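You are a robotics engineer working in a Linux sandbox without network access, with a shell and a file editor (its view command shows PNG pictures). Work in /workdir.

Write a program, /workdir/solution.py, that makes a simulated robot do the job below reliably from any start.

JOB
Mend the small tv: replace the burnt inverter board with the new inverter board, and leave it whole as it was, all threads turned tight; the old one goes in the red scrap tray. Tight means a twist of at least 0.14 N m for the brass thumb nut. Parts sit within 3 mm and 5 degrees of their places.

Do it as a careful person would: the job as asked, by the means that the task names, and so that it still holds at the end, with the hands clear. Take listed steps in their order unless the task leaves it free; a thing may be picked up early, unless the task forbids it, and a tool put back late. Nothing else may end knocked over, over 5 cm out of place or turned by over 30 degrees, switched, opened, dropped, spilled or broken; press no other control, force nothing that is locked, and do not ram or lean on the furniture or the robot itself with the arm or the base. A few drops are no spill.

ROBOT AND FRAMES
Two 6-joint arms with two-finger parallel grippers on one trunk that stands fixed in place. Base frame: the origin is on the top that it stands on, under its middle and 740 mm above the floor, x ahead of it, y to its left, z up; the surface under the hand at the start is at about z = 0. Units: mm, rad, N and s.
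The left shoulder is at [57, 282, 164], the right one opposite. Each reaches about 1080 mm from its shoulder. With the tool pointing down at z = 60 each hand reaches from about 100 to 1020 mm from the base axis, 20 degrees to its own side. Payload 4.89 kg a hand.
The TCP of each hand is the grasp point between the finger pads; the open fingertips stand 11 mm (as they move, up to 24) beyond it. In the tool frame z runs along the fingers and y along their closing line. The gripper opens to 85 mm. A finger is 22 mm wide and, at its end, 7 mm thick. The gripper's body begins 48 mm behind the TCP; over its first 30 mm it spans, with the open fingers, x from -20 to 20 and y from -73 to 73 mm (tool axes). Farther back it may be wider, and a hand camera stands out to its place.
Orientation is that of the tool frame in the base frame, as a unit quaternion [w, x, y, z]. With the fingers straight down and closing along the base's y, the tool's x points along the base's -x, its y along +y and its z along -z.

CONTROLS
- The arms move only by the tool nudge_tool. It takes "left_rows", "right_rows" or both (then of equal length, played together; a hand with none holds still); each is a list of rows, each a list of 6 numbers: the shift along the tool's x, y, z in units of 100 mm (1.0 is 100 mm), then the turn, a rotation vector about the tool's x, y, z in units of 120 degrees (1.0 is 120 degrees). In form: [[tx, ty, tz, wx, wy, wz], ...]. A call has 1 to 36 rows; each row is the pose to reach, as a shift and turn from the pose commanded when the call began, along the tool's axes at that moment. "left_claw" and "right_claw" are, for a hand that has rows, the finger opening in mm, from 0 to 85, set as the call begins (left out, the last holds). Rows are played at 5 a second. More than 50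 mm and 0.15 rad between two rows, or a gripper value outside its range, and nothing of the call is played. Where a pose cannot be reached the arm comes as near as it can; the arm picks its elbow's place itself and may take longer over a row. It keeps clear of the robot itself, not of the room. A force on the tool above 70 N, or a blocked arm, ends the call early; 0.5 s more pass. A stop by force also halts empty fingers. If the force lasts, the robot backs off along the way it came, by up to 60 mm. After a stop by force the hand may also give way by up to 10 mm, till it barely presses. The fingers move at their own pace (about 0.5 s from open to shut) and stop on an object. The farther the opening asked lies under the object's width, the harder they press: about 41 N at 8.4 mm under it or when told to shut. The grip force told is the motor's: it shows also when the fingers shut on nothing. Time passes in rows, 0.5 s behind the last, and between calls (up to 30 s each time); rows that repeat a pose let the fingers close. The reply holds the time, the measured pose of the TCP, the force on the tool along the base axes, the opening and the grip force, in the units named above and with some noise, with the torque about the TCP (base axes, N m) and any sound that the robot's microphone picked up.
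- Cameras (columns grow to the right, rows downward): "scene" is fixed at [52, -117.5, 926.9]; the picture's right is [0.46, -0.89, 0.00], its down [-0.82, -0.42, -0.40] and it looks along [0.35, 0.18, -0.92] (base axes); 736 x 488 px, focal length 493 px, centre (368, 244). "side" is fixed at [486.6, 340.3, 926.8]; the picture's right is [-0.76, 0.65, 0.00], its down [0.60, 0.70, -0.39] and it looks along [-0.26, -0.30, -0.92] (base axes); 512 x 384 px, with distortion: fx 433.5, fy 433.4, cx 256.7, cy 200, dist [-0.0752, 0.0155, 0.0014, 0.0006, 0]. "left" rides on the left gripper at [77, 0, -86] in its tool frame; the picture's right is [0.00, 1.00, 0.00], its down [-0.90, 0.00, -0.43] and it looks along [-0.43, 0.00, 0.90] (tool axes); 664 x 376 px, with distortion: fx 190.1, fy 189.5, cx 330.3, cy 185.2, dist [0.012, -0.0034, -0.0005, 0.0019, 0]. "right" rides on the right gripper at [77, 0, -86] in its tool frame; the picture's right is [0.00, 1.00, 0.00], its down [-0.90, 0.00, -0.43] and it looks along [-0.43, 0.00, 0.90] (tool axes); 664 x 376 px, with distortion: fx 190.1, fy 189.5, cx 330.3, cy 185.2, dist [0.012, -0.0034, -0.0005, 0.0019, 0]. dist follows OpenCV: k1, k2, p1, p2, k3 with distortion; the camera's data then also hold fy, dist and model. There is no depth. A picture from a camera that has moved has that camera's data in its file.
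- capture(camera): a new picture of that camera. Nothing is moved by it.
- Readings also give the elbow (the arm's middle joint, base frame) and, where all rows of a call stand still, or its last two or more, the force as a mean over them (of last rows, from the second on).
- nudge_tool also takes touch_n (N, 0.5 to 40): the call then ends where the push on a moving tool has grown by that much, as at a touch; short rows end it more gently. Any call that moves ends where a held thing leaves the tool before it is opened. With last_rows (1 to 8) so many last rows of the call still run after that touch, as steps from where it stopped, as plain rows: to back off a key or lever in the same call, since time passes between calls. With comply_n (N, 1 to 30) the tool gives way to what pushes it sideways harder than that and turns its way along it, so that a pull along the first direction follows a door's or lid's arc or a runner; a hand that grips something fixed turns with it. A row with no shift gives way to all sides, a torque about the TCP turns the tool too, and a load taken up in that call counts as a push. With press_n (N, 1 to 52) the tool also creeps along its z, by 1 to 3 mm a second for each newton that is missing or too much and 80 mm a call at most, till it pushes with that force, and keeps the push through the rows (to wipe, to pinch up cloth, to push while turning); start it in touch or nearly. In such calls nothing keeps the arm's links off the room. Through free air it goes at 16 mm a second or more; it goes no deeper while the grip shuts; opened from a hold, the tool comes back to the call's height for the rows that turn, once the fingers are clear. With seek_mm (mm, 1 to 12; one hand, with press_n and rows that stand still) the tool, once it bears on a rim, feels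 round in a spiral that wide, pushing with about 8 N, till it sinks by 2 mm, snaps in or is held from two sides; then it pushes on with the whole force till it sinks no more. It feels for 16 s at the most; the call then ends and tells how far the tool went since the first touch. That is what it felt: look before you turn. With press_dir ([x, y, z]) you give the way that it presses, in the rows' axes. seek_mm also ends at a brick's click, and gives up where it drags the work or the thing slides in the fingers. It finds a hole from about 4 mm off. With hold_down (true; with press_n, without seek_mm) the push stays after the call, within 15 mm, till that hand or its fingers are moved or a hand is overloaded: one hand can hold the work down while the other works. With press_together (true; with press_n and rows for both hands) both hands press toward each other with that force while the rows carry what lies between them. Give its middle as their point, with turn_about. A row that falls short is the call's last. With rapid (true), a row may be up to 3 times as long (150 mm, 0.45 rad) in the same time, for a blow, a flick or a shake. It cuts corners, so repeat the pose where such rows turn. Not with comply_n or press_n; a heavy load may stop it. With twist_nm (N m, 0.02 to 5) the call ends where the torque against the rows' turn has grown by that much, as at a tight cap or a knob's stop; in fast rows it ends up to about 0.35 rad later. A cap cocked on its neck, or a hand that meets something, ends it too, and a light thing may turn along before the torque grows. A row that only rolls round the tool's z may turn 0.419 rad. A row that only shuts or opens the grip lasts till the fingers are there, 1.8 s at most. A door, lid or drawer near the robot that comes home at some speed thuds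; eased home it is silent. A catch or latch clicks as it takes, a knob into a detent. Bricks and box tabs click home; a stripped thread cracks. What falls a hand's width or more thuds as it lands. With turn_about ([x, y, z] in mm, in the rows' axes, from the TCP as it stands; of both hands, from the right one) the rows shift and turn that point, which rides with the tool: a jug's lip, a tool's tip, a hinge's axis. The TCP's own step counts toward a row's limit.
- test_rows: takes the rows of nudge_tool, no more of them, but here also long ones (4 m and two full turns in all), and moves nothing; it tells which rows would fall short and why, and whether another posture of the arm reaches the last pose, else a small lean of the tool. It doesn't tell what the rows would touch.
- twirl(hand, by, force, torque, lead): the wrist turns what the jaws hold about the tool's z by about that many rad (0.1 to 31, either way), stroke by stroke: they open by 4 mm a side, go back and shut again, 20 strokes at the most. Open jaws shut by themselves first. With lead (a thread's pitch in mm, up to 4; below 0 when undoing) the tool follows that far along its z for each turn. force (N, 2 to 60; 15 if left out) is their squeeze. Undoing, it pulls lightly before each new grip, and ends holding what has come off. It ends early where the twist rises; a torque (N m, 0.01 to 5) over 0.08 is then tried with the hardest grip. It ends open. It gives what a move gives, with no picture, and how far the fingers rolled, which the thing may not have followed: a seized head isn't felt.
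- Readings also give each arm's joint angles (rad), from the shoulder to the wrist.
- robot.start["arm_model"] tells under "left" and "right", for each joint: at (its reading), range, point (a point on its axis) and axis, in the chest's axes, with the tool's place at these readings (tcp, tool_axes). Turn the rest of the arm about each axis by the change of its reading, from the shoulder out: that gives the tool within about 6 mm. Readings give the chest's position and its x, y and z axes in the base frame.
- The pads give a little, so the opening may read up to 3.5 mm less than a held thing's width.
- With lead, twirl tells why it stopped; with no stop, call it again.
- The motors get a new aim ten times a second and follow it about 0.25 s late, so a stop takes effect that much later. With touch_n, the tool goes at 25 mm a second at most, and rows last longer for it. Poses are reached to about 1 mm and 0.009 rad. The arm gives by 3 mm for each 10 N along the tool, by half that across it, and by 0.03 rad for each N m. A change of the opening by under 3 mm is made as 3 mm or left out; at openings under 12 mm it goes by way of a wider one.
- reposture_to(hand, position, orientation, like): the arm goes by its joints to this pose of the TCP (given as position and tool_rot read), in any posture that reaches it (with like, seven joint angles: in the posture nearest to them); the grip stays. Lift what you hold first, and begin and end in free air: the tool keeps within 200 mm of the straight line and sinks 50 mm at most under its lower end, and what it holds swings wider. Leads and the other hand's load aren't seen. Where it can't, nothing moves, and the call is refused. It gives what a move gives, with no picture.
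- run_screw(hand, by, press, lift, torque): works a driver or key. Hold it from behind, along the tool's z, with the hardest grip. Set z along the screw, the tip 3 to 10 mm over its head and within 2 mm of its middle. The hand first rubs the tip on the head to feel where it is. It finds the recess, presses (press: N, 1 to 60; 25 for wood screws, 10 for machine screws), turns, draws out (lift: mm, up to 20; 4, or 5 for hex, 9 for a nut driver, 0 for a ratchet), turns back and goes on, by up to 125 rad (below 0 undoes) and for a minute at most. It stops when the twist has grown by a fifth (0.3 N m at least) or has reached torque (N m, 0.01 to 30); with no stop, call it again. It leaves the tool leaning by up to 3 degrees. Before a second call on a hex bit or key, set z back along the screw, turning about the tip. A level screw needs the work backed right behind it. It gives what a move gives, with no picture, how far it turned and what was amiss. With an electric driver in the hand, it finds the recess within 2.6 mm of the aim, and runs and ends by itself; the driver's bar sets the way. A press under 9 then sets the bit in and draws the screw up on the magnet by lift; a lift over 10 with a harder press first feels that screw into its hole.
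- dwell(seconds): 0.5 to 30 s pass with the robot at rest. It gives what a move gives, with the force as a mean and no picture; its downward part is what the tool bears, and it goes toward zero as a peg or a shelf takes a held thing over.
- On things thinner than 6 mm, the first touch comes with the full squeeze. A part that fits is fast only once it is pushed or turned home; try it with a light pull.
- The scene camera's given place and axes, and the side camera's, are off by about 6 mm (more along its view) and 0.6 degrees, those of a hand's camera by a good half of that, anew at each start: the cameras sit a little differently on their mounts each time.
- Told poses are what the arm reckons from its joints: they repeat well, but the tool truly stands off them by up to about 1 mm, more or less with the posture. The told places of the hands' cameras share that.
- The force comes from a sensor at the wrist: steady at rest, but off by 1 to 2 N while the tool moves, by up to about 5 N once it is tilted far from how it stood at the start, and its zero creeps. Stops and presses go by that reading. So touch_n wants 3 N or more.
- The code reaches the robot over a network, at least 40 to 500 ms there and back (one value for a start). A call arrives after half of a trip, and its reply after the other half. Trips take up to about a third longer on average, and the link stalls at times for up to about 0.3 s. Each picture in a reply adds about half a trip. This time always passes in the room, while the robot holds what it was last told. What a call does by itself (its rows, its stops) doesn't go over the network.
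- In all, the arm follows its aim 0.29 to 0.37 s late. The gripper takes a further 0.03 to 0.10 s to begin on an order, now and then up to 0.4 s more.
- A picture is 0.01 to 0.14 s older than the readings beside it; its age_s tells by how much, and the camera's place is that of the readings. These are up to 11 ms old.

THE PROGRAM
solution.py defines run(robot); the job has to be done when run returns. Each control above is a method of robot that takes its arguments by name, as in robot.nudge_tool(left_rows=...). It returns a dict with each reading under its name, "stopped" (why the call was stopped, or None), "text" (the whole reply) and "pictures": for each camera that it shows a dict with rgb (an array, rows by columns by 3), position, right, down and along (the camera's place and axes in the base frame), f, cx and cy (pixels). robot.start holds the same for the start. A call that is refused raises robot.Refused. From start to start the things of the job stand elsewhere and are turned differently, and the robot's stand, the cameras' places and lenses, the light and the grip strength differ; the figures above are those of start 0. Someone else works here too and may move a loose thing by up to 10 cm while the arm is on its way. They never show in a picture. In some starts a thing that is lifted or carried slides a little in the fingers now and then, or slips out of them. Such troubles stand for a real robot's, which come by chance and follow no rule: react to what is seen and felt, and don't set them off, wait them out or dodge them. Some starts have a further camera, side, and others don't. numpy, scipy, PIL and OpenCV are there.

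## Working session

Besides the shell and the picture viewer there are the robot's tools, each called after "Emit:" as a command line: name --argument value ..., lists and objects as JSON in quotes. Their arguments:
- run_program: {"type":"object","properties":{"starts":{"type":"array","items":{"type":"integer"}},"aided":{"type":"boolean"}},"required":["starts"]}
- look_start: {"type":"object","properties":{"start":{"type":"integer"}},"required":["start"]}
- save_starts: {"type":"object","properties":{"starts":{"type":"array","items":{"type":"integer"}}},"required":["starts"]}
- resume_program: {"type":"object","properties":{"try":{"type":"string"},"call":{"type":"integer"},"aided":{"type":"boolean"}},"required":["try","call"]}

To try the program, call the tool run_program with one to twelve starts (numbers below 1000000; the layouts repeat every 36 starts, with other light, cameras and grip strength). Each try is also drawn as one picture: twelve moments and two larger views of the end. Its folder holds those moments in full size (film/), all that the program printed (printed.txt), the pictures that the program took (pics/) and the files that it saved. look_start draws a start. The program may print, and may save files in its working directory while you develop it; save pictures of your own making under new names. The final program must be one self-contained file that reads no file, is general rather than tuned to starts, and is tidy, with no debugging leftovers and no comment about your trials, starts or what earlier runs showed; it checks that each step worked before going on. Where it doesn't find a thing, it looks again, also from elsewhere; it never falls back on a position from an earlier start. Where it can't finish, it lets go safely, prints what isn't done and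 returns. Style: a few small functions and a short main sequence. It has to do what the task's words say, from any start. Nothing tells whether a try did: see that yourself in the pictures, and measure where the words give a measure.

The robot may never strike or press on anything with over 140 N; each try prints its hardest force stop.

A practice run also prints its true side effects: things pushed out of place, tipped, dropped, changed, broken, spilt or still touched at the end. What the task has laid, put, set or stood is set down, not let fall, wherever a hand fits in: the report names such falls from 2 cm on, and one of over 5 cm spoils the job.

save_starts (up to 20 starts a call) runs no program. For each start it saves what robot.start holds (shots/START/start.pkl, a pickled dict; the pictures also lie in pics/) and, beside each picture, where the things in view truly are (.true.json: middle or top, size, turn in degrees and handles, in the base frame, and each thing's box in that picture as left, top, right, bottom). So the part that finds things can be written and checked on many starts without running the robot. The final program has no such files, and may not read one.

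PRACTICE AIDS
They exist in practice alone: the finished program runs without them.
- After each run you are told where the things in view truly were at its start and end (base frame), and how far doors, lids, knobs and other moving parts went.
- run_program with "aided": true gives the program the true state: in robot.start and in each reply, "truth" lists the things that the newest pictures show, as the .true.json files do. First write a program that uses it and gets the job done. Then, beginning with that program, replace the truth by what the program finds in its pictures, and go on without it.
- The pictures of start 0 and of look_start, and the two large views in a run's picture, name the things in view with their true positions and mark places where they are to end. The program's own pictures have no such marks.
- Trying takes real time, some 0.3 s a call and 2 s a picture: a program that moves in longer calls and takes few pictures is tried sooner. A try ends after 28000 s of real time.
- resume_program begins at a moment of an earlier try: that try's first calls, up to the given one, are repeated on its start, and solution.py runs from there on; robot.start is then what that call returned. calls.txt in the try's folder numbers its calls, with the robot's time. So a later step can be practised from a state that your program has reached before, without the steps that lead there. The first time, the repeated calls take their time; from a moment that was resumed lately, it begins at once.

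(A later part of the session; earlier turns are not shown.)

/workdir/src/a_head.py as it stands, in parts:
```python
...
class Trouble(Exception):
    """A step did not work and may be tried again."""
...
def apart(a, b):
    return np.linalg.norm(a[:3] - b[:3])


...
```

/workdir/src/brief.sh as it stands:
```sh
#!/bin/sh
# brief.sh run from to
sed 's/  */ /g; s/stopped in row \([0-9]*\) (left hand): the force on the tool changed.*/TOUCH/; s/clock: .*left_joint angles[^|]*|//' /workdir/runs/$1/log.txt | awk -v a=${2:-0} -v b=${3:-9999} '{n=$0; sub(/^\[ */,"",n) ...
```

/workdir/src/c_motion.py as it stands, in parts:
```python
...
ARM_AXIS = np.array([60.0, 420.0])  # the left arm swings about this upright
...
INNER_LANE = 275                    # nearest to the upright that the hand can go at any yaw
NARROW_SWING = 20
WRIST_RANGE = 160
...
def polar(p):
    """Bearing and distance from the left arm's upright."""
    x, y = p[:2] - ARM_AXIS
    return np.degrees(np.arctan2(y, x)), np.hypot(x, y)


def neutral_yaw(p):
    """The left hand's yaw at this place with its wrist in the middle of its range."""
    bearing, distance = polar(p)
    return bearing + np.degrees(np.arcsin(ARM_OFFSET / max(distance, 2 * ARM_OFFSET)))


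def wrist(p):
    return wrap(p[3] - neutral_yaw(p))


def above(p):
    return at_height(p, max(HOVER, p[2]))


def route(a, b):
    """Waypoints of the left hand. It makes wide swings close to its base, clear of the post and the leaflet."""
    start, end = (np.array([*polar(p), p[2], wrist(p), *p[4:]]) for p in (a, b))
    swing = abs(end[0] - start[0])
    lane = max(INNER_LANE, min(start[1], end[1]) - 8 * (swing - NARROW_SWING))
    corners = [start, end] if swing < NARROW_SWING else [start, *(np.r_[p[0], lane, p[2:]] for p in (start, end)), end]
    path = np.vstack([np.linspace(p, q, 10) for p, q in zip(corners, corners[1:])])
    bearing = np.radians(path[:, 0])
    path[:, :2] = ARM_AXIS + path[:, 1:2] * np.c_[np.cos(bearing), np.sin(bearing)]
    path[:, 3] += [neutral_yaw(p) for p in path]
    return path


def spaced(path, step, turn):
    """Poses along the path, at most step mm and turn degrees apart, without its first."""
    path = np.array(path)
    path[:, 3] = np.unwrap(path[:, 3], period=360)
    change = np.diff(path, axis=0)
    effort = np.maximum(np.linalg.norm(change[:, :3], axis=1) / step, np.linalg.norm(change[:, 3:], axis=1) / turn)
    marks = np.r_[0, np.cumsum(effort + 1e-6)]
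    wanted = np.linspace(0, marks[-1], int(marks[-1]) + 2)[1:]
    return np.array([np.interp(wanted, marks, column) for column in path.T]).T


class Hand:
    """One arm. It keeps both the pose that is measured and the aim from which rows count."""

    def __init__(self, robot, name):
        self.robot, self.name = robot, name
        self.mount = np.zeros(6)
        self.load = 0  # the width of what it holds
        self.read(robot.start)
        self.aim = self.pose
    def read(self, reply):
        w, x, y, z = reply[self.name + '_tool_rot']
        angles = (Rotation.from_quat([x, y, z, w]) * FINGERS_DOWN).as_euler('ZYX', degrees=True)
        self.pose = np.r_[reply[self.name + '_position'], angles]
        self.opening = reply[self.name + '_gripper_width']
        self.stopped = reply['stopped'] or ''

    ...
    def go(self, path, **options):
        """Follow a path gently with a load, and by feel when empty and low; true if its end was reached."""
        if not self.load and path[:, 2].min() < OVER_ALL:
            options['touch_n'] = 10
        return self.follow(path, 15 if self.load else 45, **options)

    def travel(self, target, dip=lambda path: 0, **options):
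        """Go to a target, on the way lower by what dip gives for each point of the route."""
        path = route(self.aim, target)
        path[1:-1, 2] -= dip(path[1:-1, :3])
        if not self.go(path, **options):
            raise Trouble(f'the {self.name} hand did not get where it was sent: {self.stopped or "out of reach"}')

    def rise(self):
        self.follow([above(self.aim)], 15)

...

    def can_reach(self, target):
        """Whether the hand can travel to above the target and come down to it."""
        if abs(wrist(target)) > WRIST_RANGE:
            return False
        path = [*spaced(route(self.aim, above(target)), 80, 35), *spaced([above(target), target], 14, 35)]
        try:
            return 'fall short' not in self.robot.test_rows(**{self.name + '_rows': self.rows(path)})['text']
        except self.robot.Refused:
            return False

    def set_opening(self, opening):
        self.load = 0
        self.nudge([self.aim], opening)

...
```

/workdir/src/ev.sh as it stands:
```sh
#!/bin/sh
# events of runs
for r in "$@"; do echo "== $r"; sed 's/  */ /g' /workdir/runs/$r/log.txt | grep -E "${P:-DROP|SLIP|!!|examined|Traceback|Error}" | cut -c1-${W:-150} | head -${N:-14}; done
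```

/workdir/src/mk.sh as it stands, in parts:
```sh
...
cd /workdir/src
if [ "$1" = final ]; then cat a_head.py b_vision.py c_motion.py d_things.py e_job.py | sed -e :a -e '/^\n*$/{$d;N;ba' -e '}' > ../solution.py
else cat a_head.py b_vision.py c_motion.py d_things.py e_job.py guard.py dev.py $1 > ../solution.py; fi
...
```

```bash
cd /workdir/src; W=190 ./brief.sh 023_start77 95 | grep -v "hover ->\|choose_grasp"| tail -32; echo; P="DROP|SLIP|!!|examined|Traceback|Error|nudge" N=400 W=170 ./ev.sh 023_start81 | tail -n +10 | head -60
```

```text
[ 95 528.0] find thumb nut[ 158.6 -154.5 82.3 79.1 -0.1 0.2] 
[107 546.0] examined -> thumb nut toppled 0 [ 159. -154.5 60. 0. 0. 0. ] views 3 true [158, -155, 66] 79 tilt 0
[107 546.0] bring thumb nut[ 159. -154.5 60. -80. 0. 0. ] aside 
[109 546.0] pick thumb nut[ 159. -154.5 60. -80. 0. 0. ] G[ 0. 0. 25.7 0. 0. 0. ] 
[111 551.2] seen_as_before -> TV [ 150. -103.3 0. -80.3 0. 0. ] agree [0.99] true [199, -95, 32] -80 tilt 0
[113 554.7] come_down_on -> 0.1 at [ 158.1 -154.1 86. -80. 0.1 0.1]
[113 554.7] unscrew 
[114 595.8] twirl -> {'by': -20, 'lead': -0.8, 'force': 35} rolled 5.952 at [ 158. -154.6 92. 80. 0.2 -0. ] open 22.4 it has come off its thread and is still held
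[115 596.7] grip -> 22 22.4
[116 598.4] put thumb nut[ 158.3 -154.2 60. -80.2 0. 0. ] aside 
[119 603.4] seen_in_hand -> thumb nut [ 174.6 -190.2 81.7 -80. 0.2 0.1] moved [-0. 0. -0. 0. 0. -0.] true [175, -190, 87] 73 tilt 0
[121 608.4] lower -> 0.7 at [ 175.3 -190. 57. -80.5 -0.2 0.1] F [-0.6, -0.5, 1.4]
[124 611.0] seen_as_before -> thumb nut [ 176. -189.6 30.5 -18. 0. 0. ] agree [0.98] true [175, -190, 37] 73 tilt 0
[124 611.0] bring steel cover[ 150. -103.3 53.6 -80.3 0. 0. ] aside 
[126 611.0] pick steel cover[ 150. -103.3 53.6 -80.3 0. 0. ] G[ 0. 0. 22.3 0. 0. 0. ] 
[128 616.1] seen_as_before -> TV [ 149.8 -103. 0. -80.3 0. 0. ] agree [0.95] true [198, -95, 32] -80 tilt 0
[130 620.4] come_down_on -> 0.1 at [ 149.3 -103. 76.1 -80. 0.2 0. ]
[131 621.5] grip -> 50 49.9
[132 623.8] put steel cover[ 149.8 -103. 53.6 -80.3 0. 0. ] aside 
[136 629.3] DROP travel steel cover [113.5 77.1 108. 5.6 0.1 -0.1] in TV frame [-183.6 -5.3 108. 85.9]
[136 629.3] !! hover Trouble dropped on purpose
[136 629.3] recover steel cover[ 149.8 -103. 53.6 -80.3 0. 0. ] 
[138 631.4] find steel cover[113.5 77.1 85.6 5.6 0.1 -0.1] 
[150 654.3] examined -> steel cover [ 117.9 78.3 12.9 -170.1 -0. 31.9] agree [0.94, 0.99, 0.98] true [117, 81, 18] 10 tilt 32
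[150 654.3] bring steel cover[117.9 78.3 12.9 9.9 0. -31.9] aside 
[160 654.3] pick steel cover[117.9 78.3 12.9 9.9 0. -31.9] G[ 9.2 -24.4 28.1 0. 35. 0. ] 
[161 654.3] !! come_down_on Refused row 21 steps farther than a row can; nothing moved

[166 668.2] !! hover Trouble dropped on purpose
[180 694.7] examined -> insulating frame [ 137.8 44.2 14. -166.4 -0.3 35.7] agree [0.9, 0.88, 0.89] true [136, 49, 21] 14 tilt 36
[202 715.6] nudge {'touch_n': 5} [ 92.4 60.8 87. -154.6 15.7 37.3] left hand out of reach, approached as far as the arm can: row 16 (row 16: the arm would meet the robot'
[202 715.6] !! come_down_on Trouble the fingers met something above the insulating frame
[216 743.4] examined -> insulating frame [ 137.9 44.1 13.9 -166.4 -0.2 35.7] agree [0.9, 0.9, 0.85] true [136, 49, 21] 14 tilt 36
[238 764.6] nudge {'touch_n': 5} [ 130.2 52.5 88.8 -154.7 15.9 37.4] left hand out of reach, approached as far as the arm can: row 16 (row 16: the arm would meet the robo
[238 764.6] !! come_down_on Trouble the fingers met something above the insulating frame
[252 792.3] examined -> insulating frame [137.8 44.2 14.2 13.6 0.3 -35.7] agree [0.9, 0.93, 0.9] true [136, 49, 21] 14 tilt 36
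[353 987.1] DROP travel insulating frame [ 162.4 -120.7 107.9 -70.3 -0.1 0.1] in TV frame [-14.3 0.4 107.9 6.2]
[353 987.1] !! hover Trouble dropped on purpose
[367 1013.0] examined -> insulating frame [158.3 -90.6 47.6 126.2 4.2 3. ] agree [0.98, 0.99, 0.97] true [158, -90, 56] -54 tilt 5
[427 1135.2] DROP travel thumb nut [153.5 -84.6 108.1 -76.6 -0.1 -0.3] in TV frame [-51.7 0.4 108.1 -0.2]
[427 1135.2] !! hover Trouble dropped on purpose
[441 1157.0] examined -> thumb nut toppled 90 [ 156.9 -30.1 31.6 -175.3 0. 0. ] views 3 true [157, -30, 41] -81 tilt 90
[447 1165.3] !! come_down_on Trouble the fingers met something above the thumb nut
[461 1188.3] examined -> thumb nut toppled 90 [ 156.8 -30.1 31.2 -173.7 0. 0. ] views 3 true [157, -30, 41] -81 tilt 90
[467 1197.1] !! come_down_on Trouble the fingers met something above the thumb nut
[481 1219.5] examined -> thumb nut toppled 90 [ 156.6 -30.1 31.2 -174.3 0. 0. ] views 3 true [157, -30, 41] -81 tilt 90
[487 1228.2] !! come_down_on Trouble the fingers met something above the thumb nut
[501 1250.3] examined -> thumb nut toppled 90 [ 156.7 -30. 31.6 -151.3 0. 0. ] views 3 true [157, -30, 41] -81 tilt 90
[507 1261.7] !! come_down_on Trouble the fingers met something above the thumb nut
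[521 1283.3] examined -> thumb nut toppled 90 [ 157.4 -30.1 31.8 -175.2 0. 0. ] views 3 true [158, -30, 41] -80 tilt 90
[527 1294.0] !! come_down_on Trouble the fingers met something above the thumb nut
[541 1315.8] examined -> thumb nut toppled 90 [ 157.1 -30.4 31.3 -175.9 0. 0. ] views 3 true [158, -30, 41] -80 tilt 90
[570 1367.5] examined -> thumb nut toppled 90 [118.6 89.6 -0.1 0.6 0. 0. ] views 3 true [116, 90, 11] 93 tilt 90
[579 1392.8] nudge {} [ 44. 144.9 65.8 -99.3 -10.8 -0.1] left hand out of reach, approached as far as the arm can: row 21 (row 21: the arm would meet the robot's body; sh
[579 1392.8] !! hover Trouble the left hand did not get where it was sent: out of reach
[663 1664.2] examined -> thumb nut toppled 180 [ -38.5 147.4 -0. -160.1 0. 0. ] views 3 true [-39, 148, 7] -15 tilt 180
[696 1717.0] examined -> thumb nut toppled 180 [-39.5 146.9 -0.2 -43.5 0. 0. ] views 3 
[729 1769.9] examined -> thumb nut toppled 180 [ -39.5 147.4 0. -111.4 0. 0. ] views 3 true [-40, 148, 7] 89 tilt 180
[762 1822.8] examined -> thumb nut toppled 180 [ -39. 146.9 -0.1 -134.5 0. 0. ] views 3 
[795 1875.7] examined -> thumb nut toppled 180 [ -39.4 147. -0. -128.2 0. 0. ] views 3 
[828 1928.2] examined -> thumb nut toppled 180 [-38.9 147.2 -0.4 164.3 0. 0. ] views 3 
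[828 1928.2] !! fasten Trouble a thumb nut does not stay upright
[863 1982.6] examined -> thumb nut toppled 180 [ -39.6 147.5 0.2 -145.7 0. 0. ] views 3 
[896 2035.2] examined -> thumb nut toppled 180 [ -39. 146.8 -0.1 -163.9 0. 0. ] views 3 true [-39, 147, 7] -8 tilt 180
[929 2088.3] examined -> thumb nut toppled 180 [ -39.4 147.8 -0.4 -133.1 0. 0. ] views 3 true [-40, 148, 7] 44 tilt 180
[962 2141.0] examined -> thumb nut toppled 180 [-39.7 147.5 0. 169.1 0. 0. ] views 3 true [-40, 148, 7] 96 tilt 180
[995 2194.1] examined -> thumb nut toppled 180 [ -38.6 146.6 -0.1 -121. 0. 0. ] views 3 true [-39, 147, 7] 149 tilt 180
[1028 2246.8] examined -> thumb nut toppled 180 [-39.5 147.4 -0.2 107.9 0. 0. ] views 3 true [-40, 148, 7] -159 tilt 180
[1028 2246.8] !! fasten Trouble a thumb nut does not stay upright
[1063 2301.7] examined -> thumb nut toppled 180 [ -39.4 147.1 -0.2 -138.3 0. 0. ] views 3 true [-40, 148, 7] -107 tilt 180
[1096 2354.5] examined -> thumb nut toppled 180 [ -39.5 147.3 -0.1 -114.5 0. 0. ] views 3 true [-40, 148, 7] -55 tilt 180
[1129 2407.2] examined -> thumb nut toppled 180 [-39.4 146.6 -0.1 172.2 0. 0. ] views 3 true [-40, 147, 7] -2 tilt 180
[1162 2459.7] examined -> thumb nut toppled 180 [ -38.9 147.3 -0. -166.9 0. 0. ] views 3 true [-39, 148, 7] 51 tilt 180
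[1195 2512.6] examined -> thumb nut toppled 180 [ -39. 147.1 -0.2 -143.3 0. 0. ] views 3 
[1228 2565.7] examined -> thumb nut toppled 180 [ -39.3 148. -0.4 -175.7 0. 0. ] views 3 true [-40, 148, 7] 156 tilt 180
[1228 2565.7] !! fasten Trouble a thumb nut does not stay upright
[1263 2620.9] examined -> thumb nut toppled 180 [ -39. 146.8 0. -138.5 0. 0. ] views 3 
[1296 2673.4] examined -> thumb nut toppled 180 [ -38.8 146.6 -0. -165. 0. 0. ] views 3 true [-39, 147, 7] -99 tilt 180
[1329 2726.7] examined -> thumb nut toppled 180 [ -39.2 147.1 -0.3 -130.2 0. 0. ] views 3 true [-39, 147, 7] -47 tilt 180
[1362 2779.5] examined -> thumb nut toppled 180 [ -39.7 147. -0. -107. 0. 0. ] views 3 true [-40, 147, 7] 5 tilt 180
[1395 2832.2] examined -> thumb nut toppled 180 [ -39.3 146.7 -0.2 -113.2 0. 0. ] views 3 true [-40, 147, 7] 58 tilt 180
[1428 2884.7] examined -> thumb nut toppled 180 [ -39.5 146.9 -0.2 -140.3 0. 0. ] views 3 true [-40, 147, 7] 110 tilt 180
[1428 2884.7] !! fasten Trouble a thumb nut does not stay upright
[1463 2939.7] examined -> thumb nut toppled 180 [ -39.4 146.8 0. -130.3 0. 0. ] views 3 
[1496 2992.2] examined -> thumb nut toppled 180 [-39.6 147.3 -0.2 158.9 0. 0. ] views 3 true [-40, 148, 7] -146 tilt 180
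[1529 3044.9] examined -> thumb nut toppled 180 [ -39.3 147.3 -0.1 -115.8 0. 0. ] views 3 true [-40, 148, 7] -94 tilt 180
[1562 3097.5] examined -> thumb nut toppled 180 [ -39.6 147.3 -0.3 -146.6 0. 0. ] views 3 true [-40, 148, 7] -41 tilt 180
[1595 3150.2] examined -> thumb nut toppled 180 [-39.4 146.7 0.1 169.4 0. 0. ] views 3 
```

```bash
cd /workdir/src; W=260 ./brief.sh 023_start81 541 730 | grep -v "seen_in_hand"; grep "X no" ../runs/023_start81/log.txt | sed 's/  */ /g' | cut -c1-220 | sed -n 1,60p | awk 'NR%4==0'
```

```text
[541 1315.8] examined -> thumb nut toppled 90 [ 157.1 -30.4 31.3 -175.9 0. 0. ] views 3 true [158, -30, 41] -80 tilt 90
[541 1315.8] fasten thumb nut[ 157.1 -30.4 31.3 -175.9 0. 0. ] 
[541 1315.8] turn_up thumb nut[ 157.1 -30.4 31.3 -175.9 0. 0. ] 
[541 1315.8] bring thumb nut[ 157.1 -30.4 31.3 -175.9 0. 0. ] place 
[544 1315.8] choose_grasp -> G[-2. 7. 27. 90. 0. 0.] place
[544 1315.8] pick thumb nut[ 157.1 -30.4 31.3 -175.9 0. 0. ] G[-2. 7. 27. 90. 0. 0.] 
[547 1326.5] come_down_on -> 0.1 at [159.8 -37.4 58.5 -85.8 0.1 0.1]
[548 1327.7] grip -> 13 13.2
[549 1331.1] put thumb nut[ 157.1 -30.4 31.3 -175.9 0. 0. ] place 
[553 1337.1] hover -> [118.2 90.1 0. 2.3 0. 0. ]
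[555 1343.7] lower -> 1.5 at [115.9 96.5 28.6 91.9 0. -0.2] F [0.1, -0.2, 1.3]
[558 1346.9] find thumb nut[118.2 89.6 0. 1.9 0. 0. ] 
[570 1367.5] examined -> thumb nut toppled 90 [118.6 89.6 -0.1 0.6 0. 0. ] views 3 true [116, 90, 11] 93 tilt 90
[570 1367.5] turn_up thumb nut[118.6 89.6 -0.1 0.6 0. 0. ] 
[571 1367.5] pick thumb nut[118.6 89.6 0. 0.6 0. 0. ] G[ 8. 0. 30.2 0. 20. 0. ] 
[574 1381.0] come_down_on -> 0.2 at [127.3 89.7 30. 0.5 20. -0. ]
[575 1382.2] grip -> 22 22.4
[576 1387.0] put thumb nut[118.6 89.6 0. 0.6 0. 0. ] place 
[579 1392.8] nudge {} [ 44. 144.9 65.8 -99.3 -10.8 -0.1] left hand out of reach, approached as far as the arm can: row 21 (row 21: the arm would meet the robot's body; short by 2.0 mm and 0.052 rad) | left joints allow a turn about the tool's z of: [2.269, -3.
[579 1392.8] !! hover Trouble the left hand did not get where it was sent: out of reach
[579 1392.8] recover thumb nut[118.6 89.6 0. 0.6 0. 0. ] 
[580 1394.2] put thumb nut[118.6 89.6 0. 0.6 0. 0. ] aside 
[583 1398.0] hover -> [153.9 -45.1 30.5 -76.4 0. 0. ]
[586 1403.1] lower -> 2.8 at [151. -32.4 58. -76.7 -41.1 0.3] F [0.8, -1.2, 1.8]
[589 1406.3] seen_as_before -> thumb nut [153.7 -38.4 30.5 -18.1 0. 0. ] agree [0.7] true [153, -39, 37] 71 tilt 0
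[591 1409.2] fasten thumb nut[153.7 -38.4 30.5 -76.1 0. 0. ] 
[591 1409.2] bring thumb nut[153.7 -38.4 30.5 -76.1 0. 0. ] on_studs 
[593 1409.2] choose_grasp -> G[ 0. 0. 25.7 0. 0. 0. ] on_studs
[593 1409.2] pick thumb nut[153.7 -38.4 30.5 -76.1 0. 0. ] G[ 0. 0. 25.7 0. 0. 0. ] 
[595 1411.6] seen_as_before -> thumb nut [ 153.7 -38.9 30.5 -117. 0. 0. ] agree [1.0] true [153, -39, 37] 71 tilt 0
[597 1416.7] come_down_on -> 0.1 at [153.4 -38.7 56.3 -76.1 -0.2 -0. ]
[598 1417.9] grip -> 22 22.4
[599 1421.3] put thumb nut[153.7 -38.9 30.5 -76. 0. 0. ] on_studs 
[602 1423.1] seen_as_before -> TV [ 165. -134.7 0. -76.5 0. 0. ] agree [0.93] true [213, -123, 32] -76 tilt 0
[602 1423.1] hover -> [152.8 -84.1 59.6 -76.5 0. 0. ]
[604 1427.3] lower -> 0.0 at [152.6 -83.8 85.4 -76.6 0.1 -0.1] F [0.4, 0.0, 1.2]
[607 1429.8] seen_as_before -> thumb nut [153.2 -84.4 59.6 129. 0. 0. ] agree [0.83] true [152, -84, 66] 71 tilt 0
[607 1429.8] tighten thumb nut[153.2 -84.4 59.6 -76. 0. 0. ] 
[609 1431.5] seen_as_before -> TV [ 165.1 -134.5 0. -76.5 0. 0. ] agree [0.94] true [213, -123, 32] -76 tilt 0
[611 1435.3] come_down_on -> 0.2 at [152.6 -83.6 86.5 -76.2 -0. 0.2]
[613 1498.8] twirl -> {'by': 16, 'lead': 0.8, 'force': 25, 'torque': 0.25} rolled 16.005 at [152.2 -84.1 83.9 -93.1 -0.8 0.7] open 34.4 
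[615 1561.5] twirl -> {'by': 16, 'lead': 0.8, 'force': 25, 'torque': 0.25} rolled 16.005 at [ 151.9 -83.2 83.5 -109.8 -0.9 1.5] open 34.4 
[617 1598.8] twirl -> {'by': 16, 'lead': 0.8, 'force': 25, 'torque': 0.25} rolled 5.882 at [151.8 -83.7 81.5 -54.9 -1.6 0.1] open 34.4 the twist at the wrist rose to the torque asked for
[621 1604.7] is_down -> True [152.3 -83.8 92.4 -54.9 -1.6 0.1]
[621 1604.7] fasten thumb nut[ 196.6 -219.9 30.2 -76.2 0. 0. ] 
[621 1604.7] turn_up thumb nut[ 196.6 -219.9 30.2 -76.2 0. 0. ] 
[621 1604.7] bring thumb nut[ 196.6 -219.9 30.2 -76.2 0. 0. ] place 
[630 1604.7] choose_grasp -> G[ 0. 0. 25.7 0. 0. 0. ] place
[630 1604.7] pick thumb nut[ 196.6 -219.9 30.2 -76.2 0. 0. ] G[ 0. 0. 25.7 0. 0. 0. ] 
[633 1618.1] come_down_on -> 0.1 at [ 196.5 -220. 56. -76.2 -0.2 -0. ]
[634 1619.3] grip -> 22 22.8
[635 1623.0] put thumb nut[ 196.6 -219.9 30.2 -76.2 0. 0. ] place 
[646 1634.9] hover -> [-39.2 147.5 0. -24. 0. 0. ]
[648 1641.7] lower -> -0.1 at [-39.1 147.3 25.7 -24. -0.1 0. ] F [0.8, 0.3, 0.9]
[651 1644.9] find thumb nut[-39. 147.3 0. -24. 0. 0. ] 
[663 1664.2] collar up
[663 1664.2] examined -> thumb nut toppled 180 [ -38.5 147.4 -0. -160.1 0. 0. ] views 3 true [-39, 148, 7] -15 tilt 180
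[663 1664.2] turn_up thumb nut[-38.5 147.4 -0. -76.1 0. 0. ] 
[666 1664.2] bring thumb nut[-38.5 147.4 -0. -76.1 0. 0. ] place 
[670 1664.2] choose_grasp -> G[ 0. 0. 25.7 0. 0. 0. ] place
[670 1664.2] pick thumb nut[-38.5 147.4 -0. -76.1 0. 0. ] G[ 0. 0. 25.7 0. 0. 0. ] 
[673 1678.2] come_down_on -> 0.2 at [-38.2 147.1 26.3 -76.4 0. 0. ]
[674 1679.4] grip -> 22 22.4
[675 1684.4] put thumb nut[-38.5 147.4 -0. -76.1 0. 0. ] place 
[679 1687.8] hover -> [-39.2 147.5 0. -24. 0. 0. ]
[681 1694.4] lower -> 0.3 at [-39.4 146.8 26.2 -24.2 -0.1 0.2] F [1.0, 0.5, 0.6]
[684 1697.6] find thumb nut[-39.3 146.9 0. -24.2 0. 0. ] 
[696 1717.0] collar up
[696 1717.0] examined -> thumb nut toppled 180 [-39.5 146.9 -0.2 -43.5 0. 0. ] views 3 
[696 1717.0] turn_up thumb nut[-39.5 146.9 -0.2 -76.5 0. 0. ] 
[699 1717.0] bring thumb nut[-39.5 146.9 -0.2 -76.5 0. 0. ] place 
[703 1717.0] choose_grasp -> G[ 0. 0. 25.7 0. 0. 0. ] place
[703 1717.0] pick thumb nut[-39.5 146.9 -0.2 -76.5 0. 0. ] G[ 0. 0. 25.7 0. 0. 0. ] 
[706 1731.0] come_down_on -> 0.1 at [-39. 146.7 25.3 -76.5 0. -0.2]
[707 1732.2] grip -> 22 22.8
[708 1737.3] put thumb nut[-39.5 146.9 -0.2 -76.5 0. 0. ] place 
[712 1740.6] hover -> [-39.2 147.5 0. -24. 0. 0. ]
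[714 1747.3] lower -> -0.8 at [-39.3 147.3 25. -24. -0.2 -0.1] F [0.5, -0.3, 1.6]
[717 1750.6] find thumb nut[-39.2 147.2 0. -24. 0. 0. ] 
[729 1769.9] collar up
[729 1769.9] examined -> thumb nut toppled 180 [ -39.5 147.4 0. -111.4 0. 0. ] views 3 true [-40, 148, 7] 89 tilt 180
[729 1769.9] turn_up thumb nut[-39.5 147.4 0. -76.4 0. 0. ] 
[193 694.7] X no reach [184.9 71.2 34.9 -76.3 -35.7 -0.3] wrist -26 left hand would fall short: row 4, 5, 6, 7, 8, 9, 10 (row 4: the arm would meet the robot's body; short by 3.0 mm and 0.105 rad; another posture of th
[224 743.4] X no reach [ 83.9 46.6 35.2 103.7 35.7 0.2] wrist 170 left hand would fall short: row 2, 3, 4, 5, 6, 7, 8, 9 (row 2: the arm would meet the robot's body; short by 5.0 mm and 0.122 rad; another posture of 
[228 743.4] X no reach [139.8 59.6 34.3 1.6 16.3 -37.4] wrist 59 left hand would fall short: row 8, 9, 10, 11, 12 (row 8: the arm would meet the robot's body; short by 13.0 mm and 0.0 rad; no clear posture reaches t
[232 743.4] X no reach [143.7 43.9 51.1 1.6 16.3 -37.4] wrist 60 left hand would fall short: row 10, 11 (row 10: the arm would meet the robot's body; short by 6.0 mm and 0.0 rad; no clear posture reaches the last po
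[261 792.3] X no reach [184.9 71.1 35.1 -76.2 -35.7 -0.3] wrist -26 left hand would fall short: row 4, 5, 6, 7, 8, 9, 10 (row 4: the arm would meet the robot's body; short by 3.0 mm and 0.105 rad; another posture of th
[265 792.3] X no reach [ 163.2 65.4 34.5 -154.5 15.9 37.3] wrist -101 left hand would fall short: row 2, 3, 4, 5, 6, 7, 8 (row 2: the arm would meet the robot's body; short by 2.0 mm and 0.052 rad; no clear posture reach
[268 792.3] X no reach [ 84.5 43.8 40.7 -76.4 -15.7 -0.3] wrist -10 left hand would fall short: row 7, 8 (row 7: the arm would meet the robot's body; short by 8.0 mm and 0.0 rad; no clear posture reaches the last pose 
[623 1604.7] X no reach [ 221. -387.7 25.4 -99.5 41. 0. ] wrist -30 left hand would fall short: row 4, 5, 6, 7, 8, 9, 10 (row 4: joint 3 at its end (1 is at the shoulder); short by 63.0 mm and 0.227 rad; no clear postu
[627 1604.7] X no reach [ 246.8 -382.6 25.4 -68. 41. 0. ] wrist 0 left hand would fall short: row 4, 5, 6, 7, 8, 9, 10 (row 4: joint 3 at its end (1 is at the shoulder); short by 65.0 mm and 0.175 rad; no clear postu
[638 1623.0] X no reach [ 229.6 -384.5 25.4 -39.5 41. 0. ] wrist 30 left hand would fall short: row 3, 4, 5, 6, 7, 8, 9 (row 3: joint 3 at its end (1 is at the shoulder); short by 43.0 mm and 0.244 rad; no clear postur
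[664 1664.2] X no reach [-30.7 142.6 25.4 -31.1 41. -0. ] wrist 51 left hand would fall short: row 4, 5, 6, 7, 8, 9, 10, 11, 12 (row 4: the arm would meet the robot's body; short by 2.0 mm and 0.489 rad; another postu
[697 1717.0] X no reach [-31.7 142.1 25.2 -31.5 41. 0. ] wrist 51 left hand would fall short: row 4, 5, 6, 7, 8, 9, 10, 11, 12 (row 4: the arm would meet the robot's body; short by 1.0 mm and 0.489 rad; another postu
[730 1769.9] X no reach [-31.6 142.6 25.5 -31.4 41. 0. ] wrist 51 left hand would fall short: row 4, 5, 6, 7, 8, 9, 10, 11, 12 (row 4: the arm would meet the robot's body; short by 1.0 mm and 0.489 rad; another postu
[763 1822.8] X no reach [-31.2 142.1 25.3 -31.5 41. 0. ] wrist 51 left hand would fall short: row 4, 5, 6, 7, 8, 9, 10, 11, 12 (row 4: the arm would meet the robot's body; short by 2.0 mm and 0.489 rad; another postu
[796 1875.7] X no reach [-31.6 142.3 25.4 -31.2 41. -0. ] wrist 51 left hand would fall short: row 4, 5, 6, 7, 8, 9, 10, 11, 12 (row 4: the arm would meet the robot's body; short by 1.0 mm and 0.489 rad; another postu
```

```bash
cd /workdir/src; for s in 76 78 79 80 82 83 84 85 86 87; do echo "== $s"; sed 's/  */ /g' ../runs/023_start$s/log.txt | grep -E "DROP|SLIP|!!|examined|nudge \{('touch_n': 1|\})" | grep -v "dropped on purpose" | sed -E 's/^\[ ?([0-9]+) [0-9. ]*\] */\1 /; s/DROP (\w+) ([a-z ]+) \[.*in TV frame \[ ?([-0-9]+)\S* ([-0-9]+).*/DROP \1 \2 (\3,\4)/; s/examined -> ([a-z ]+?) toppled ([0-9]+).*true \[[-0-9]+, [-0-9]+, ([-0-9]+)\] \S+ tilt ([0-9]+)/ex \2 true z\3 t\4/; s/examined -> thumb nut toppled ([0-9]+).*/ex \1/; s/examined -> [a-z ]+\[.*true \[[-0-9]+, [-0-9]+, ([-0-9]+)\] \S+ tilt ([0-9]+)/ex z\1 t\2/; s/examined -> [a-z ]+None/ex None/; s/!! \w+ Trouble the /!/' | cut -c1-70 | tr '\n' ';'; echo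; done
```

```text
== 76
69 DROP travel thumb nut (89,10);83 ex 180 true z37 t180;110 ex 180 true z37 t180;137 DROP lift insulating frame (-0,-0);151 ex z46 t0;202 DROP travel new board (-132,-98);216 ex z18 t10;244 DROP travel insulating frame (-508,211);258 ex z13 t14;285 DROP lift steel cover (-472,221);299 ex z6 t0;328 DROP travel thumb nut (-51,-0);342 ex 0 true z37 t0;385 DROP travel thumb nut (-83,-36);399 ex 180 true z7 t180;429 ex 180;456 ex 90 true z12 t90;485 ex 90 true z12 t90;
== 78
50 DROP travel thumb nut (-69,3);64 ex 180 true z37 t180;91 ex 180 true z37 t180;138 DROP travel insulating frame (-114,22);152 ex z49 t3;201 DROP travel new board (-313,138);215 ex z7 t0;241 DROP lift insulating frame (-228,41);255 ex z8 t0;297 DROP lift thumb nut (-91,10);311 ex 180 true z37 t180;340 ex 180 true z7 t180;367 ex 90 true z12 t90;396 ex 90 true z11 t90;456 DROP travel thumb nut (52,0);470 ex 90 true z42 t90;501 ex 90 true z12 t90;
== 79
50 DROP travel thumb nut (-85,8);64 ex 0 true z37 t0;95 DROP travel thumb nut (90,10);109 ex 0 true z37 t0;137 DROP travel steel cover (-38,-125);151 ex z6 t0;179 DROP travel insulating frame (-29,-83);193 ex z20 t32;199 !fingers met something above the insulating frame;213 ex z21 t30;329 DROP lift thumb nut (-90,12);343 ex 180 true z37 t180;372 ex 180;399 ex 90 true z12 t90;428 ex 90 true z11 t90;
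== 80
69 DROP travel thumb nut (89,10);83 ex 180 true z37 t180;110 ex 180 true z37 t180;120 DROP lift steel cover (0,0);134 ex z59 t0;160 DROP lift insulating frame (-0,-0);174 ex z46 t0;203 DROP travel burnt board (-332,24);229 ex z8 t1;257 DROP travel new board (-136,-44);271 ex z32 t24;300 DROP travel insulating frame (-244,-68);314 ex z8 t0;342 DROP travel steel cover (-208,-26);356 ex z21 t14;384 DROP travel thumb nut (-52,-0);398 ex 180 true z37 t180;427 ex 180;454 ex 90 true z12 t90;512 DROP travel thumb nut (-201,46);526 ex 0 true z7 t0;
== 82
69 DROP travel thumb nut (69,3);83 ex 180 true z37 t180;110 ex 180 true z37 t180;138 DROP travel insulating frame (-113,11);152 ex z49 t4;197 DROP travel new board (-275,94);211 ex z18 t10;239 DROP travel insulating frame (0,-0);253 ex z56 t7;281 DROP travel steel cover (0,0);295 ex z66 t6;323 DROP travel thumb nut (-51,-0);337 ex 180 true z37 t180;366 ex 180 true z7 t180;393 ex 90 true z12 t90;422 ex 90 true z11 t90;453 ex 0 true z7 t0;506 DROP travel thumb nut (-11,154);520 ex 180 true z7 t180;547 ex 90 true z12 t90;
== 83
102 DROP travel insulating frame (9,84);116 ex z42 t8;161 DROP travel new board (-189,263);175 ex z7 t0;203 DROP travel insulating frame (27,139);217 ex z19 t31;261 DROP travel steel cover (2,-7);275 ex z17 t28;321 DROP lift thumb nut (-91,8);335 ex 0 true z37 t0;377 DROP travel thumb nut (52,-0);391 ex 180 true z37 t180;427 ex 180;454 ex 90 true z11 t90;483 ex 90 true z11 t90;
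== 84
48 DROP lift thumb nut (-53,-0);62 ex 0 true z66 t0;92 DROP lift thumb nut (50,-0);106 ex 0 true z66 t0;135 DROP travel steel cover (-55,-67);149 ex z18 t31;179 DROP travel insulating frame (-296,-136);193 ex z8 t2;202 !insulating frame did not come up with the fingers;216 ex z8 t0;245 DROP travel burnt board (-339,-13);259 ex z22 t26;336 DROP travel thumb nut (-51,0);350 ex 0 true z37 t0;392 DROP travel thumb nut (52,0);406 ex 0 true z37 t0;414 SLIP [ 222.9 -220.9 108.2 -107. 0. 0.2] 11.5 stopped in row 13 (le;414 !! pick Trouble a part slipped out of the fingers;428 ex 0 true z37 t0;
== 85
50 DROP travel thumb nut (-89,10);64 ex 0 true z37 t0;95 DROP travel thumb nut (89,9);109 ex 0 true z37 t0;153 DROP travel insulating frame (-243,83);167 ex z8 t0;195 DROP travel burnt board (-368,-57);209 ex z23 t11;237 DROP travel new board (-22,-19);251 ex z37 t0;
== 86
50 DROP travel thumb nut (-74,5);64 ex 90 true z42 t90;91 ex 90 true z42 t90;106 DROP travel thumb nut (88,9);120 ex 0 true z37 t0;182 DROP travel burnt board (-399,202);202 ex z7 t0;231 DROP travel new board (-72,1);245 ex z56 t14;257 DROP travel new board (-68,-3);271 ex z50 t19;300 DROP travel insulating frame (-251,18);314 ex z8 t0;340 DROP lift steel cover (-315,121);354 ex z6 t0;399 ex 90 true z11 t90;428 ex 90 true z11 t90;457 ex 90 true z11 t90;486 ex 90 true z11 t90;515 ex 90 true z11 t90;522 !thumb nut did not come up with the fingers;536 ex 90 true z12 t90;565 ex 90 true z12 t90;588 SLIP [149.9 125.3 51.5 -71. 0.1 -0.1] 12.5 stopped in row 7 (left ;588 !! pick Trouble a part slipped out of the fingers;602 ex 0 true z7 t0;
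== 87
50 DROP travel thumb nut (-80,8);64 ex 180 true z37 t180;91 ex 180 true z37 t180;106 DROP travel thumb nut (68,4);120 ex 90 true z42 t90;125 !fingers met something above the thumb nut;139 ex 90 true z42 t90;144 !fingers met something above the thumb nut;158 ex 90 true z42 t90;163 !fingers met something above the thumb nut;177 ex 90 true z42 t90;204 ex 90 true z41 t90;269 DROP travel new board (-168,-235);283 ex z7 t0;327 DROP travel steel cover (0,-29);341 ex z34 t27;370 DROP travel thumb nut (-106,-41);384 ex 180 true z37 t180;413 ex 180;440 ex 90 true z12 t90;469 ex 90 true z11 t90;543 ex 90 true z11 t90;
```

```bash
cd /workdir/src; W=200 ./brief.sh 023_start86 370 605 | grep -E "turn_up|hover|pick|lower|SLIP|!!|grip|examined" ; sed 's/  */ /g' ../runs/023_start86/log.txt | grep "X no" | cut -c1-200 | tail -12; cat ../runs/023_*/log.txt | grep "X no" | sed 's/  */ /g' | sed -E 's/.*\(row [0-9]+: ([^;]*);.*/\1/' | sort | uniq -c
```

```text
[370 1199.7] turn_up thumb nut[202.2 -97.3 31.5 106.9 0. 0. ] 
[373 1199.7] pick thumb nut[202.2 -97.3 31.5 106.9 0. 0. ] G[ 0. 0. 27. 180. 0. 0.] 
[377 1211.2] grip -> 22 22.2
[382 1217.9] hover -> [ 168.9 40.3 0. -205.2 0. 0. ]
[384 1224.5] lower -> -1.1 at [169.3 40.6 26.1 -25.3 0. 0. ] F [-0.2, -0.7, 0.5]
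[399 1246.3] examined -> thumb nut toppled 90 [170.4 40.8 0.5 164.9 0. 0. ] views 3 true [171, 40, 11] 65 tilt 90
[399 1246.3] turn_up thumb nut[170.4 40.8 0.5 164.9 0. 0. ] 
[402 1246.3] pick thumb nut[170.4 40.8 0.5 164.9 0. 0. ] G[ 0. 0. 27. 0. 0. 0.] 
[406 1257.2] grip -> 22 23.0
[411 1263.6] hover -> [ 168.9 40.3 0. -205.2 0. 0. ]
[413 1270.1] lower -> 0.1 at [168.8 40. 27.2 154.8 -0.1 -0.1] F [0.1, -0.3, 1.1]
[428 1293.6] examined -> thumb nut toppled 90 [168.8 40.9 -0. 140.9 0. 0. ] views 3 true [169, 40, 11] 55 tilt 90
[428 1293.6] turn_up thumb nut[168.8 40.9 -0. 140.9 0. 0. ] 
[431 1293.6] pick thumb nut[168.8 40.9 -0. 140.9 0. 0. ] G[ 0. 0. 27. 180. 0. 0.] 
[435 1307.5] grip -> 22 22.2
[440 1314.0] hover -> [ 168.9 40.3 0. -205.2 0. 0. ]
[442 1320.5] lower -> -0.2 at [168.9 40.6 26.9 -25.4 0. 0.1] F [0.3, -0.4, 0.6]
[457 1342.3] examined -> thumb nut toppled 90 [168.7 41.5 0.5 164. 0. 0. ] views 3 true [170, 41, 11] 66 tilt 90
[457 1342.3] turn_up thumb nut[168.7 41.5 0.5 164. 0. 0. ] 
[460 1342.3] pick thumb nut[168.7 41.5 0.5 164. 0. 0. ] G[ 0. 0. 27. 0. 0. 0.] 
[464 1353.2] grip -> 22 22.2
[469 1359.7] hover -> [ 168.9 40.3 0. -205.2 0. 0. ]
[471 1366.1] lower -> 0.5 at [169. 40.3 27.6 154.9 -0.1 0.2] F [0.3, -0.5, 0.8]
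[486 1389.4] examined -> thumb nut toppled 90 [169.5 40.8 0.5 166.2 0. 0. ] views 3 true [170, 40, 11] 67 tilt 90
[486 1389.4] turn_up thumb nut[169.5 40.8 0.5 166.2 0. 0. ] 
[489 1389.4] pick thumb nut[169.5 40.8 0.5 166.2 0. 0. ] G[ 0. 0. 27. 0. 0. 0.] 
[493 1400.3] grip -> 22 23.0
[498 1406.8] hover -> [ 168.9 40.3 0. -205.2 0. 0. ]
[500 1413.2] lower -> 0.3 at [169. 40.2 27.4 155. 0.2 -0. ] F [0.1, -0.9, 0.3]
[515 1436.3] examined -> thumb nut toppled 90 [168.7 41.1 0.1 142. 0. 0. ] views 3 true [169, 40, 11] 56 tilt 90
[515 1436.3] turn_up thumb nut[168.7 41.1 0.1 142. 0. 0. ] 
[518 1436.3] pick thumb nut[168.7 41.1 0.1 142. 0. 0. ] G[ 0. 0. 27. 180. 0. 0.] 
[522 1450.2] grip -> 22 12.1
[522 1450.2] !! pick Trouble the thumb nut did not come up with the fingers
[536 1473.4] examined -> thumb nut toppled 90 [149.7 118.2 0.5 61.1 0. 0. ] views 3 true [148, 117, 12] 152 tilt 90
[536 1473.4] turn_up thumb nut[149.7 118.2 0.5 61.1 0. 0. ] 
[539 1473.4] pick thumb nut[149.7 118.2 0.5 61.1 0. 0. ] G[ 0. 0. 27. 0. 0. 0.] 
[543 1489.5] grip -> 22 22.6
[548 1500.2] hover -> [ 144.1 126.8 0. -109.4 0. 0. ]
[550 1506.7] lower -> 0.3 at [ 144.4 126.2 27.4 -109.2 -0. -0.2] F [-0.6, -0.8, -0.7]
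[565 1528.9] examined -> thumb nut toppled 90 [ 142.6 127.3 0.9 -111.4 0. 0. ] views 3 true [142, 129, 12] -19 tilt 90
[565 1528.9] turn_up thumb nut[ 142.6 127.3 0.9 -111.4 0. 0. ] 
[566 1528.9] pick thumb nut[ 142.6 127.3 0. -111.4 0. 0. ] G[ 8. 0. 30.2 0. 20. 0. ] 
[570 1540.2] grip -> 22 22.6
[575 1549.4] hover -> [ 144.1 126.8 0. -199.4 0. 0. ]
[577 1555.8] lower -> 1.4 at [156.3 122. 26.2 160.2 -40.9 0.2] F [-2.4, -2.7, 1.0]
[582 1559.0] pick thumb nut[149.4 124.8 0. -71.6 0. 0. ] G[ 0. 0. 25.7 0. 0. 0. ] 
[587 1571.9] grip -> 22 23.0
[588 1573.8] SLIP [149.9 125.3 51.5 -71. 0.1 -0.1] 12.5 stopped in row 7 (left hand): the held thing left the tool; the commanded pose i
[588 1573.8] !! pick Trouble a part slipped out of the fingers
[602 1595.2] examined -> thumb nut toppled 0 [146.4 127.1 -0.1 0. 0. 0. ] views 3 true [146, 127, 7] -59 tilt 0
[604 1595.2] pick thumb nut[146.4 127.1 -0.1 -71. 0. 0. ] G[ 0. 0. 25.7 0. 0. 0. ] 
[428 1293.6] X no reach [162.6 45.9 30.2 140.9 20. 0. ] wrist -164 taken
[515 1436.3] X no reach [162.4 46.1 30.3 142. 20. 0. ] wrist -162 taken
      1 [253 800.0] X no reach [217.4 182.3 28.7 150. 20. -0. ] wrist -180 every row is in reach
      1 [260 823.0] X no reach [211.2 178.3 28.7 148.5 20. 0. ] wrist -180 clock: 823.0 left_position: [192.7, 210.8, 108.4] left_tool_rot: [-0.127, 0.659, 0.732, 0.117] left_force: [-0.6, 0.5, -1.3] left_moment: [-0.07, -0.0
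      1 [428 1293.6] X no reach [162.6 45.9 30.2 140.9 20. 0. ] wrist -164 taken
      1 [515 1436.3] X no reach [162.4 46.1 30.3 142. 20. 0. ] wrist -162 taken
     30 joint 3 at its end (1 is at the shoulder)
      2 the arm is stretched
    204 the arm would meet the robot's body
```

```bash
cd /workdir/src; python3 - <<'E'
s=open('c_motion.py').read()
a=s.index('def route'); b=s.index('class Hand')
s=s[:a]+'''def route(a, b):
    """Waypoints of the left hand. It leans as little as it can on the way, and makes wide swings
    close to its base, clear of the post and the leaflet."""
    start, end = (np.array([*polar(p), p[2], wrist(p), *p[4:]]) for p in (a, b))
    lean = np.clip(0, *np.sort([a[4:], b[4:]], axis=0))
    corners = [np.r_[p[:4], lean] for p in (start, end)]
    swing = abs(end[0] - start[0]) - NARROW_SWING
    if swing > 0:
        lane = max(INNER_LANE, min(start[1], end[1]) - 8 * swing)
        corners[1:1] = [np.r_[p[0], lane, p[2:]] for p in corners]
    path = np.vstack([start, *(np.linspace(p, q, 10) for p, q in zip(corners, corners[1:])), end])
    bearing = np.radians(path[:, 0])
    path[:, :2] = ARM_AXIS + path[:, 1:2] * np.c_[np.cos(bearing), np.sin(bearing)]
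    path[:, 3] += [neutral_yaw(p) for p in path]
    return path


def spaced(path, step, turn):
    """Poses along the path, at most step mm and turn degrees apart, without its first."""
    path = np.array(path)
    path[:, 3] = np.unwrap(path[:, 3], period=360)
    change = np.diff(path, axis=0)
    turn /= 1 + abs(path[:, 4]).max() / 120  # yaw and roll add up once the hand is pitched
    effort = np.maximum(np.linalg.norm(change[:, :3], axis=1) / step, np.linalg.norm(change[:, 3:], axis=1) / turn)
    marks = np.r_[0, np.cumsum(effort + 1e-6)]
    wanted = np.linspace(0, marks[-1], int(marks[-1]) + 2)[1:]
    return np.array([np.interp(wanted, marks, column) for column in path.T]).T


'''+s[b:]
a=s.index('    def travel'); b=s.index('    def rise')
s=s[:a]+'''    def travel(self, target, dip=None, **options):
        """Go to a target, on the way lower by what dip gives for each point of the route if the arm can."""
        path = route(self.aim, target)
        if dip:
            low = path.copy()
            low[2:-2, 2] -= dip(path[2:-2, :3])
            path = low if self.can_follow(low) else path
        if not self.go(path, **options):
            raise Trouble(f'the {self.name} hand did not get where it was sent: {self.stopped or "out of reach"}')

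'''+s[b:]
a=s.index('    def can_reach'); b=s.index('    def set_opening')
s=s[:a]+'''    def can_follow(self, *legs):
        rows = self.rows([p for leg in legs for p in spaced(leg, max(14, apart(leg[0], leg[-1]) / 8), 35)])
        try:
            return 'fall short' not in self.robot.test_rows(**{self.name + '_rows': rows})['text']
        except self.robot.Refused:
            return False

    def can_reach(self, target):
        """Whether the hand can travel to above the target and come down to it."""
        return abs(wrist(target)) < WRIST_RANGE and self.can_follow(route(self.aim, above(target)), [above(target), target])

'''+s[b:]
open('c_motion.py','w').write(s)
E
grep -n "test_rows" -A6 c_motion.py | head -20
```

```text
139:            return 'fall short' not in self.robot.test_rows(**{self.name + '_rows': rows})['text']
140-        except self.robot.Refused:
141-            return False
142-
143-    def can_reach(self, target):
144-        """Whether the hand can travel to above the target and come down to it."""
145-        return abs(wrist(target)) < WRIST_RANGE and self.can_follow(route(self.aim, above(target)), [above(target), target])
```

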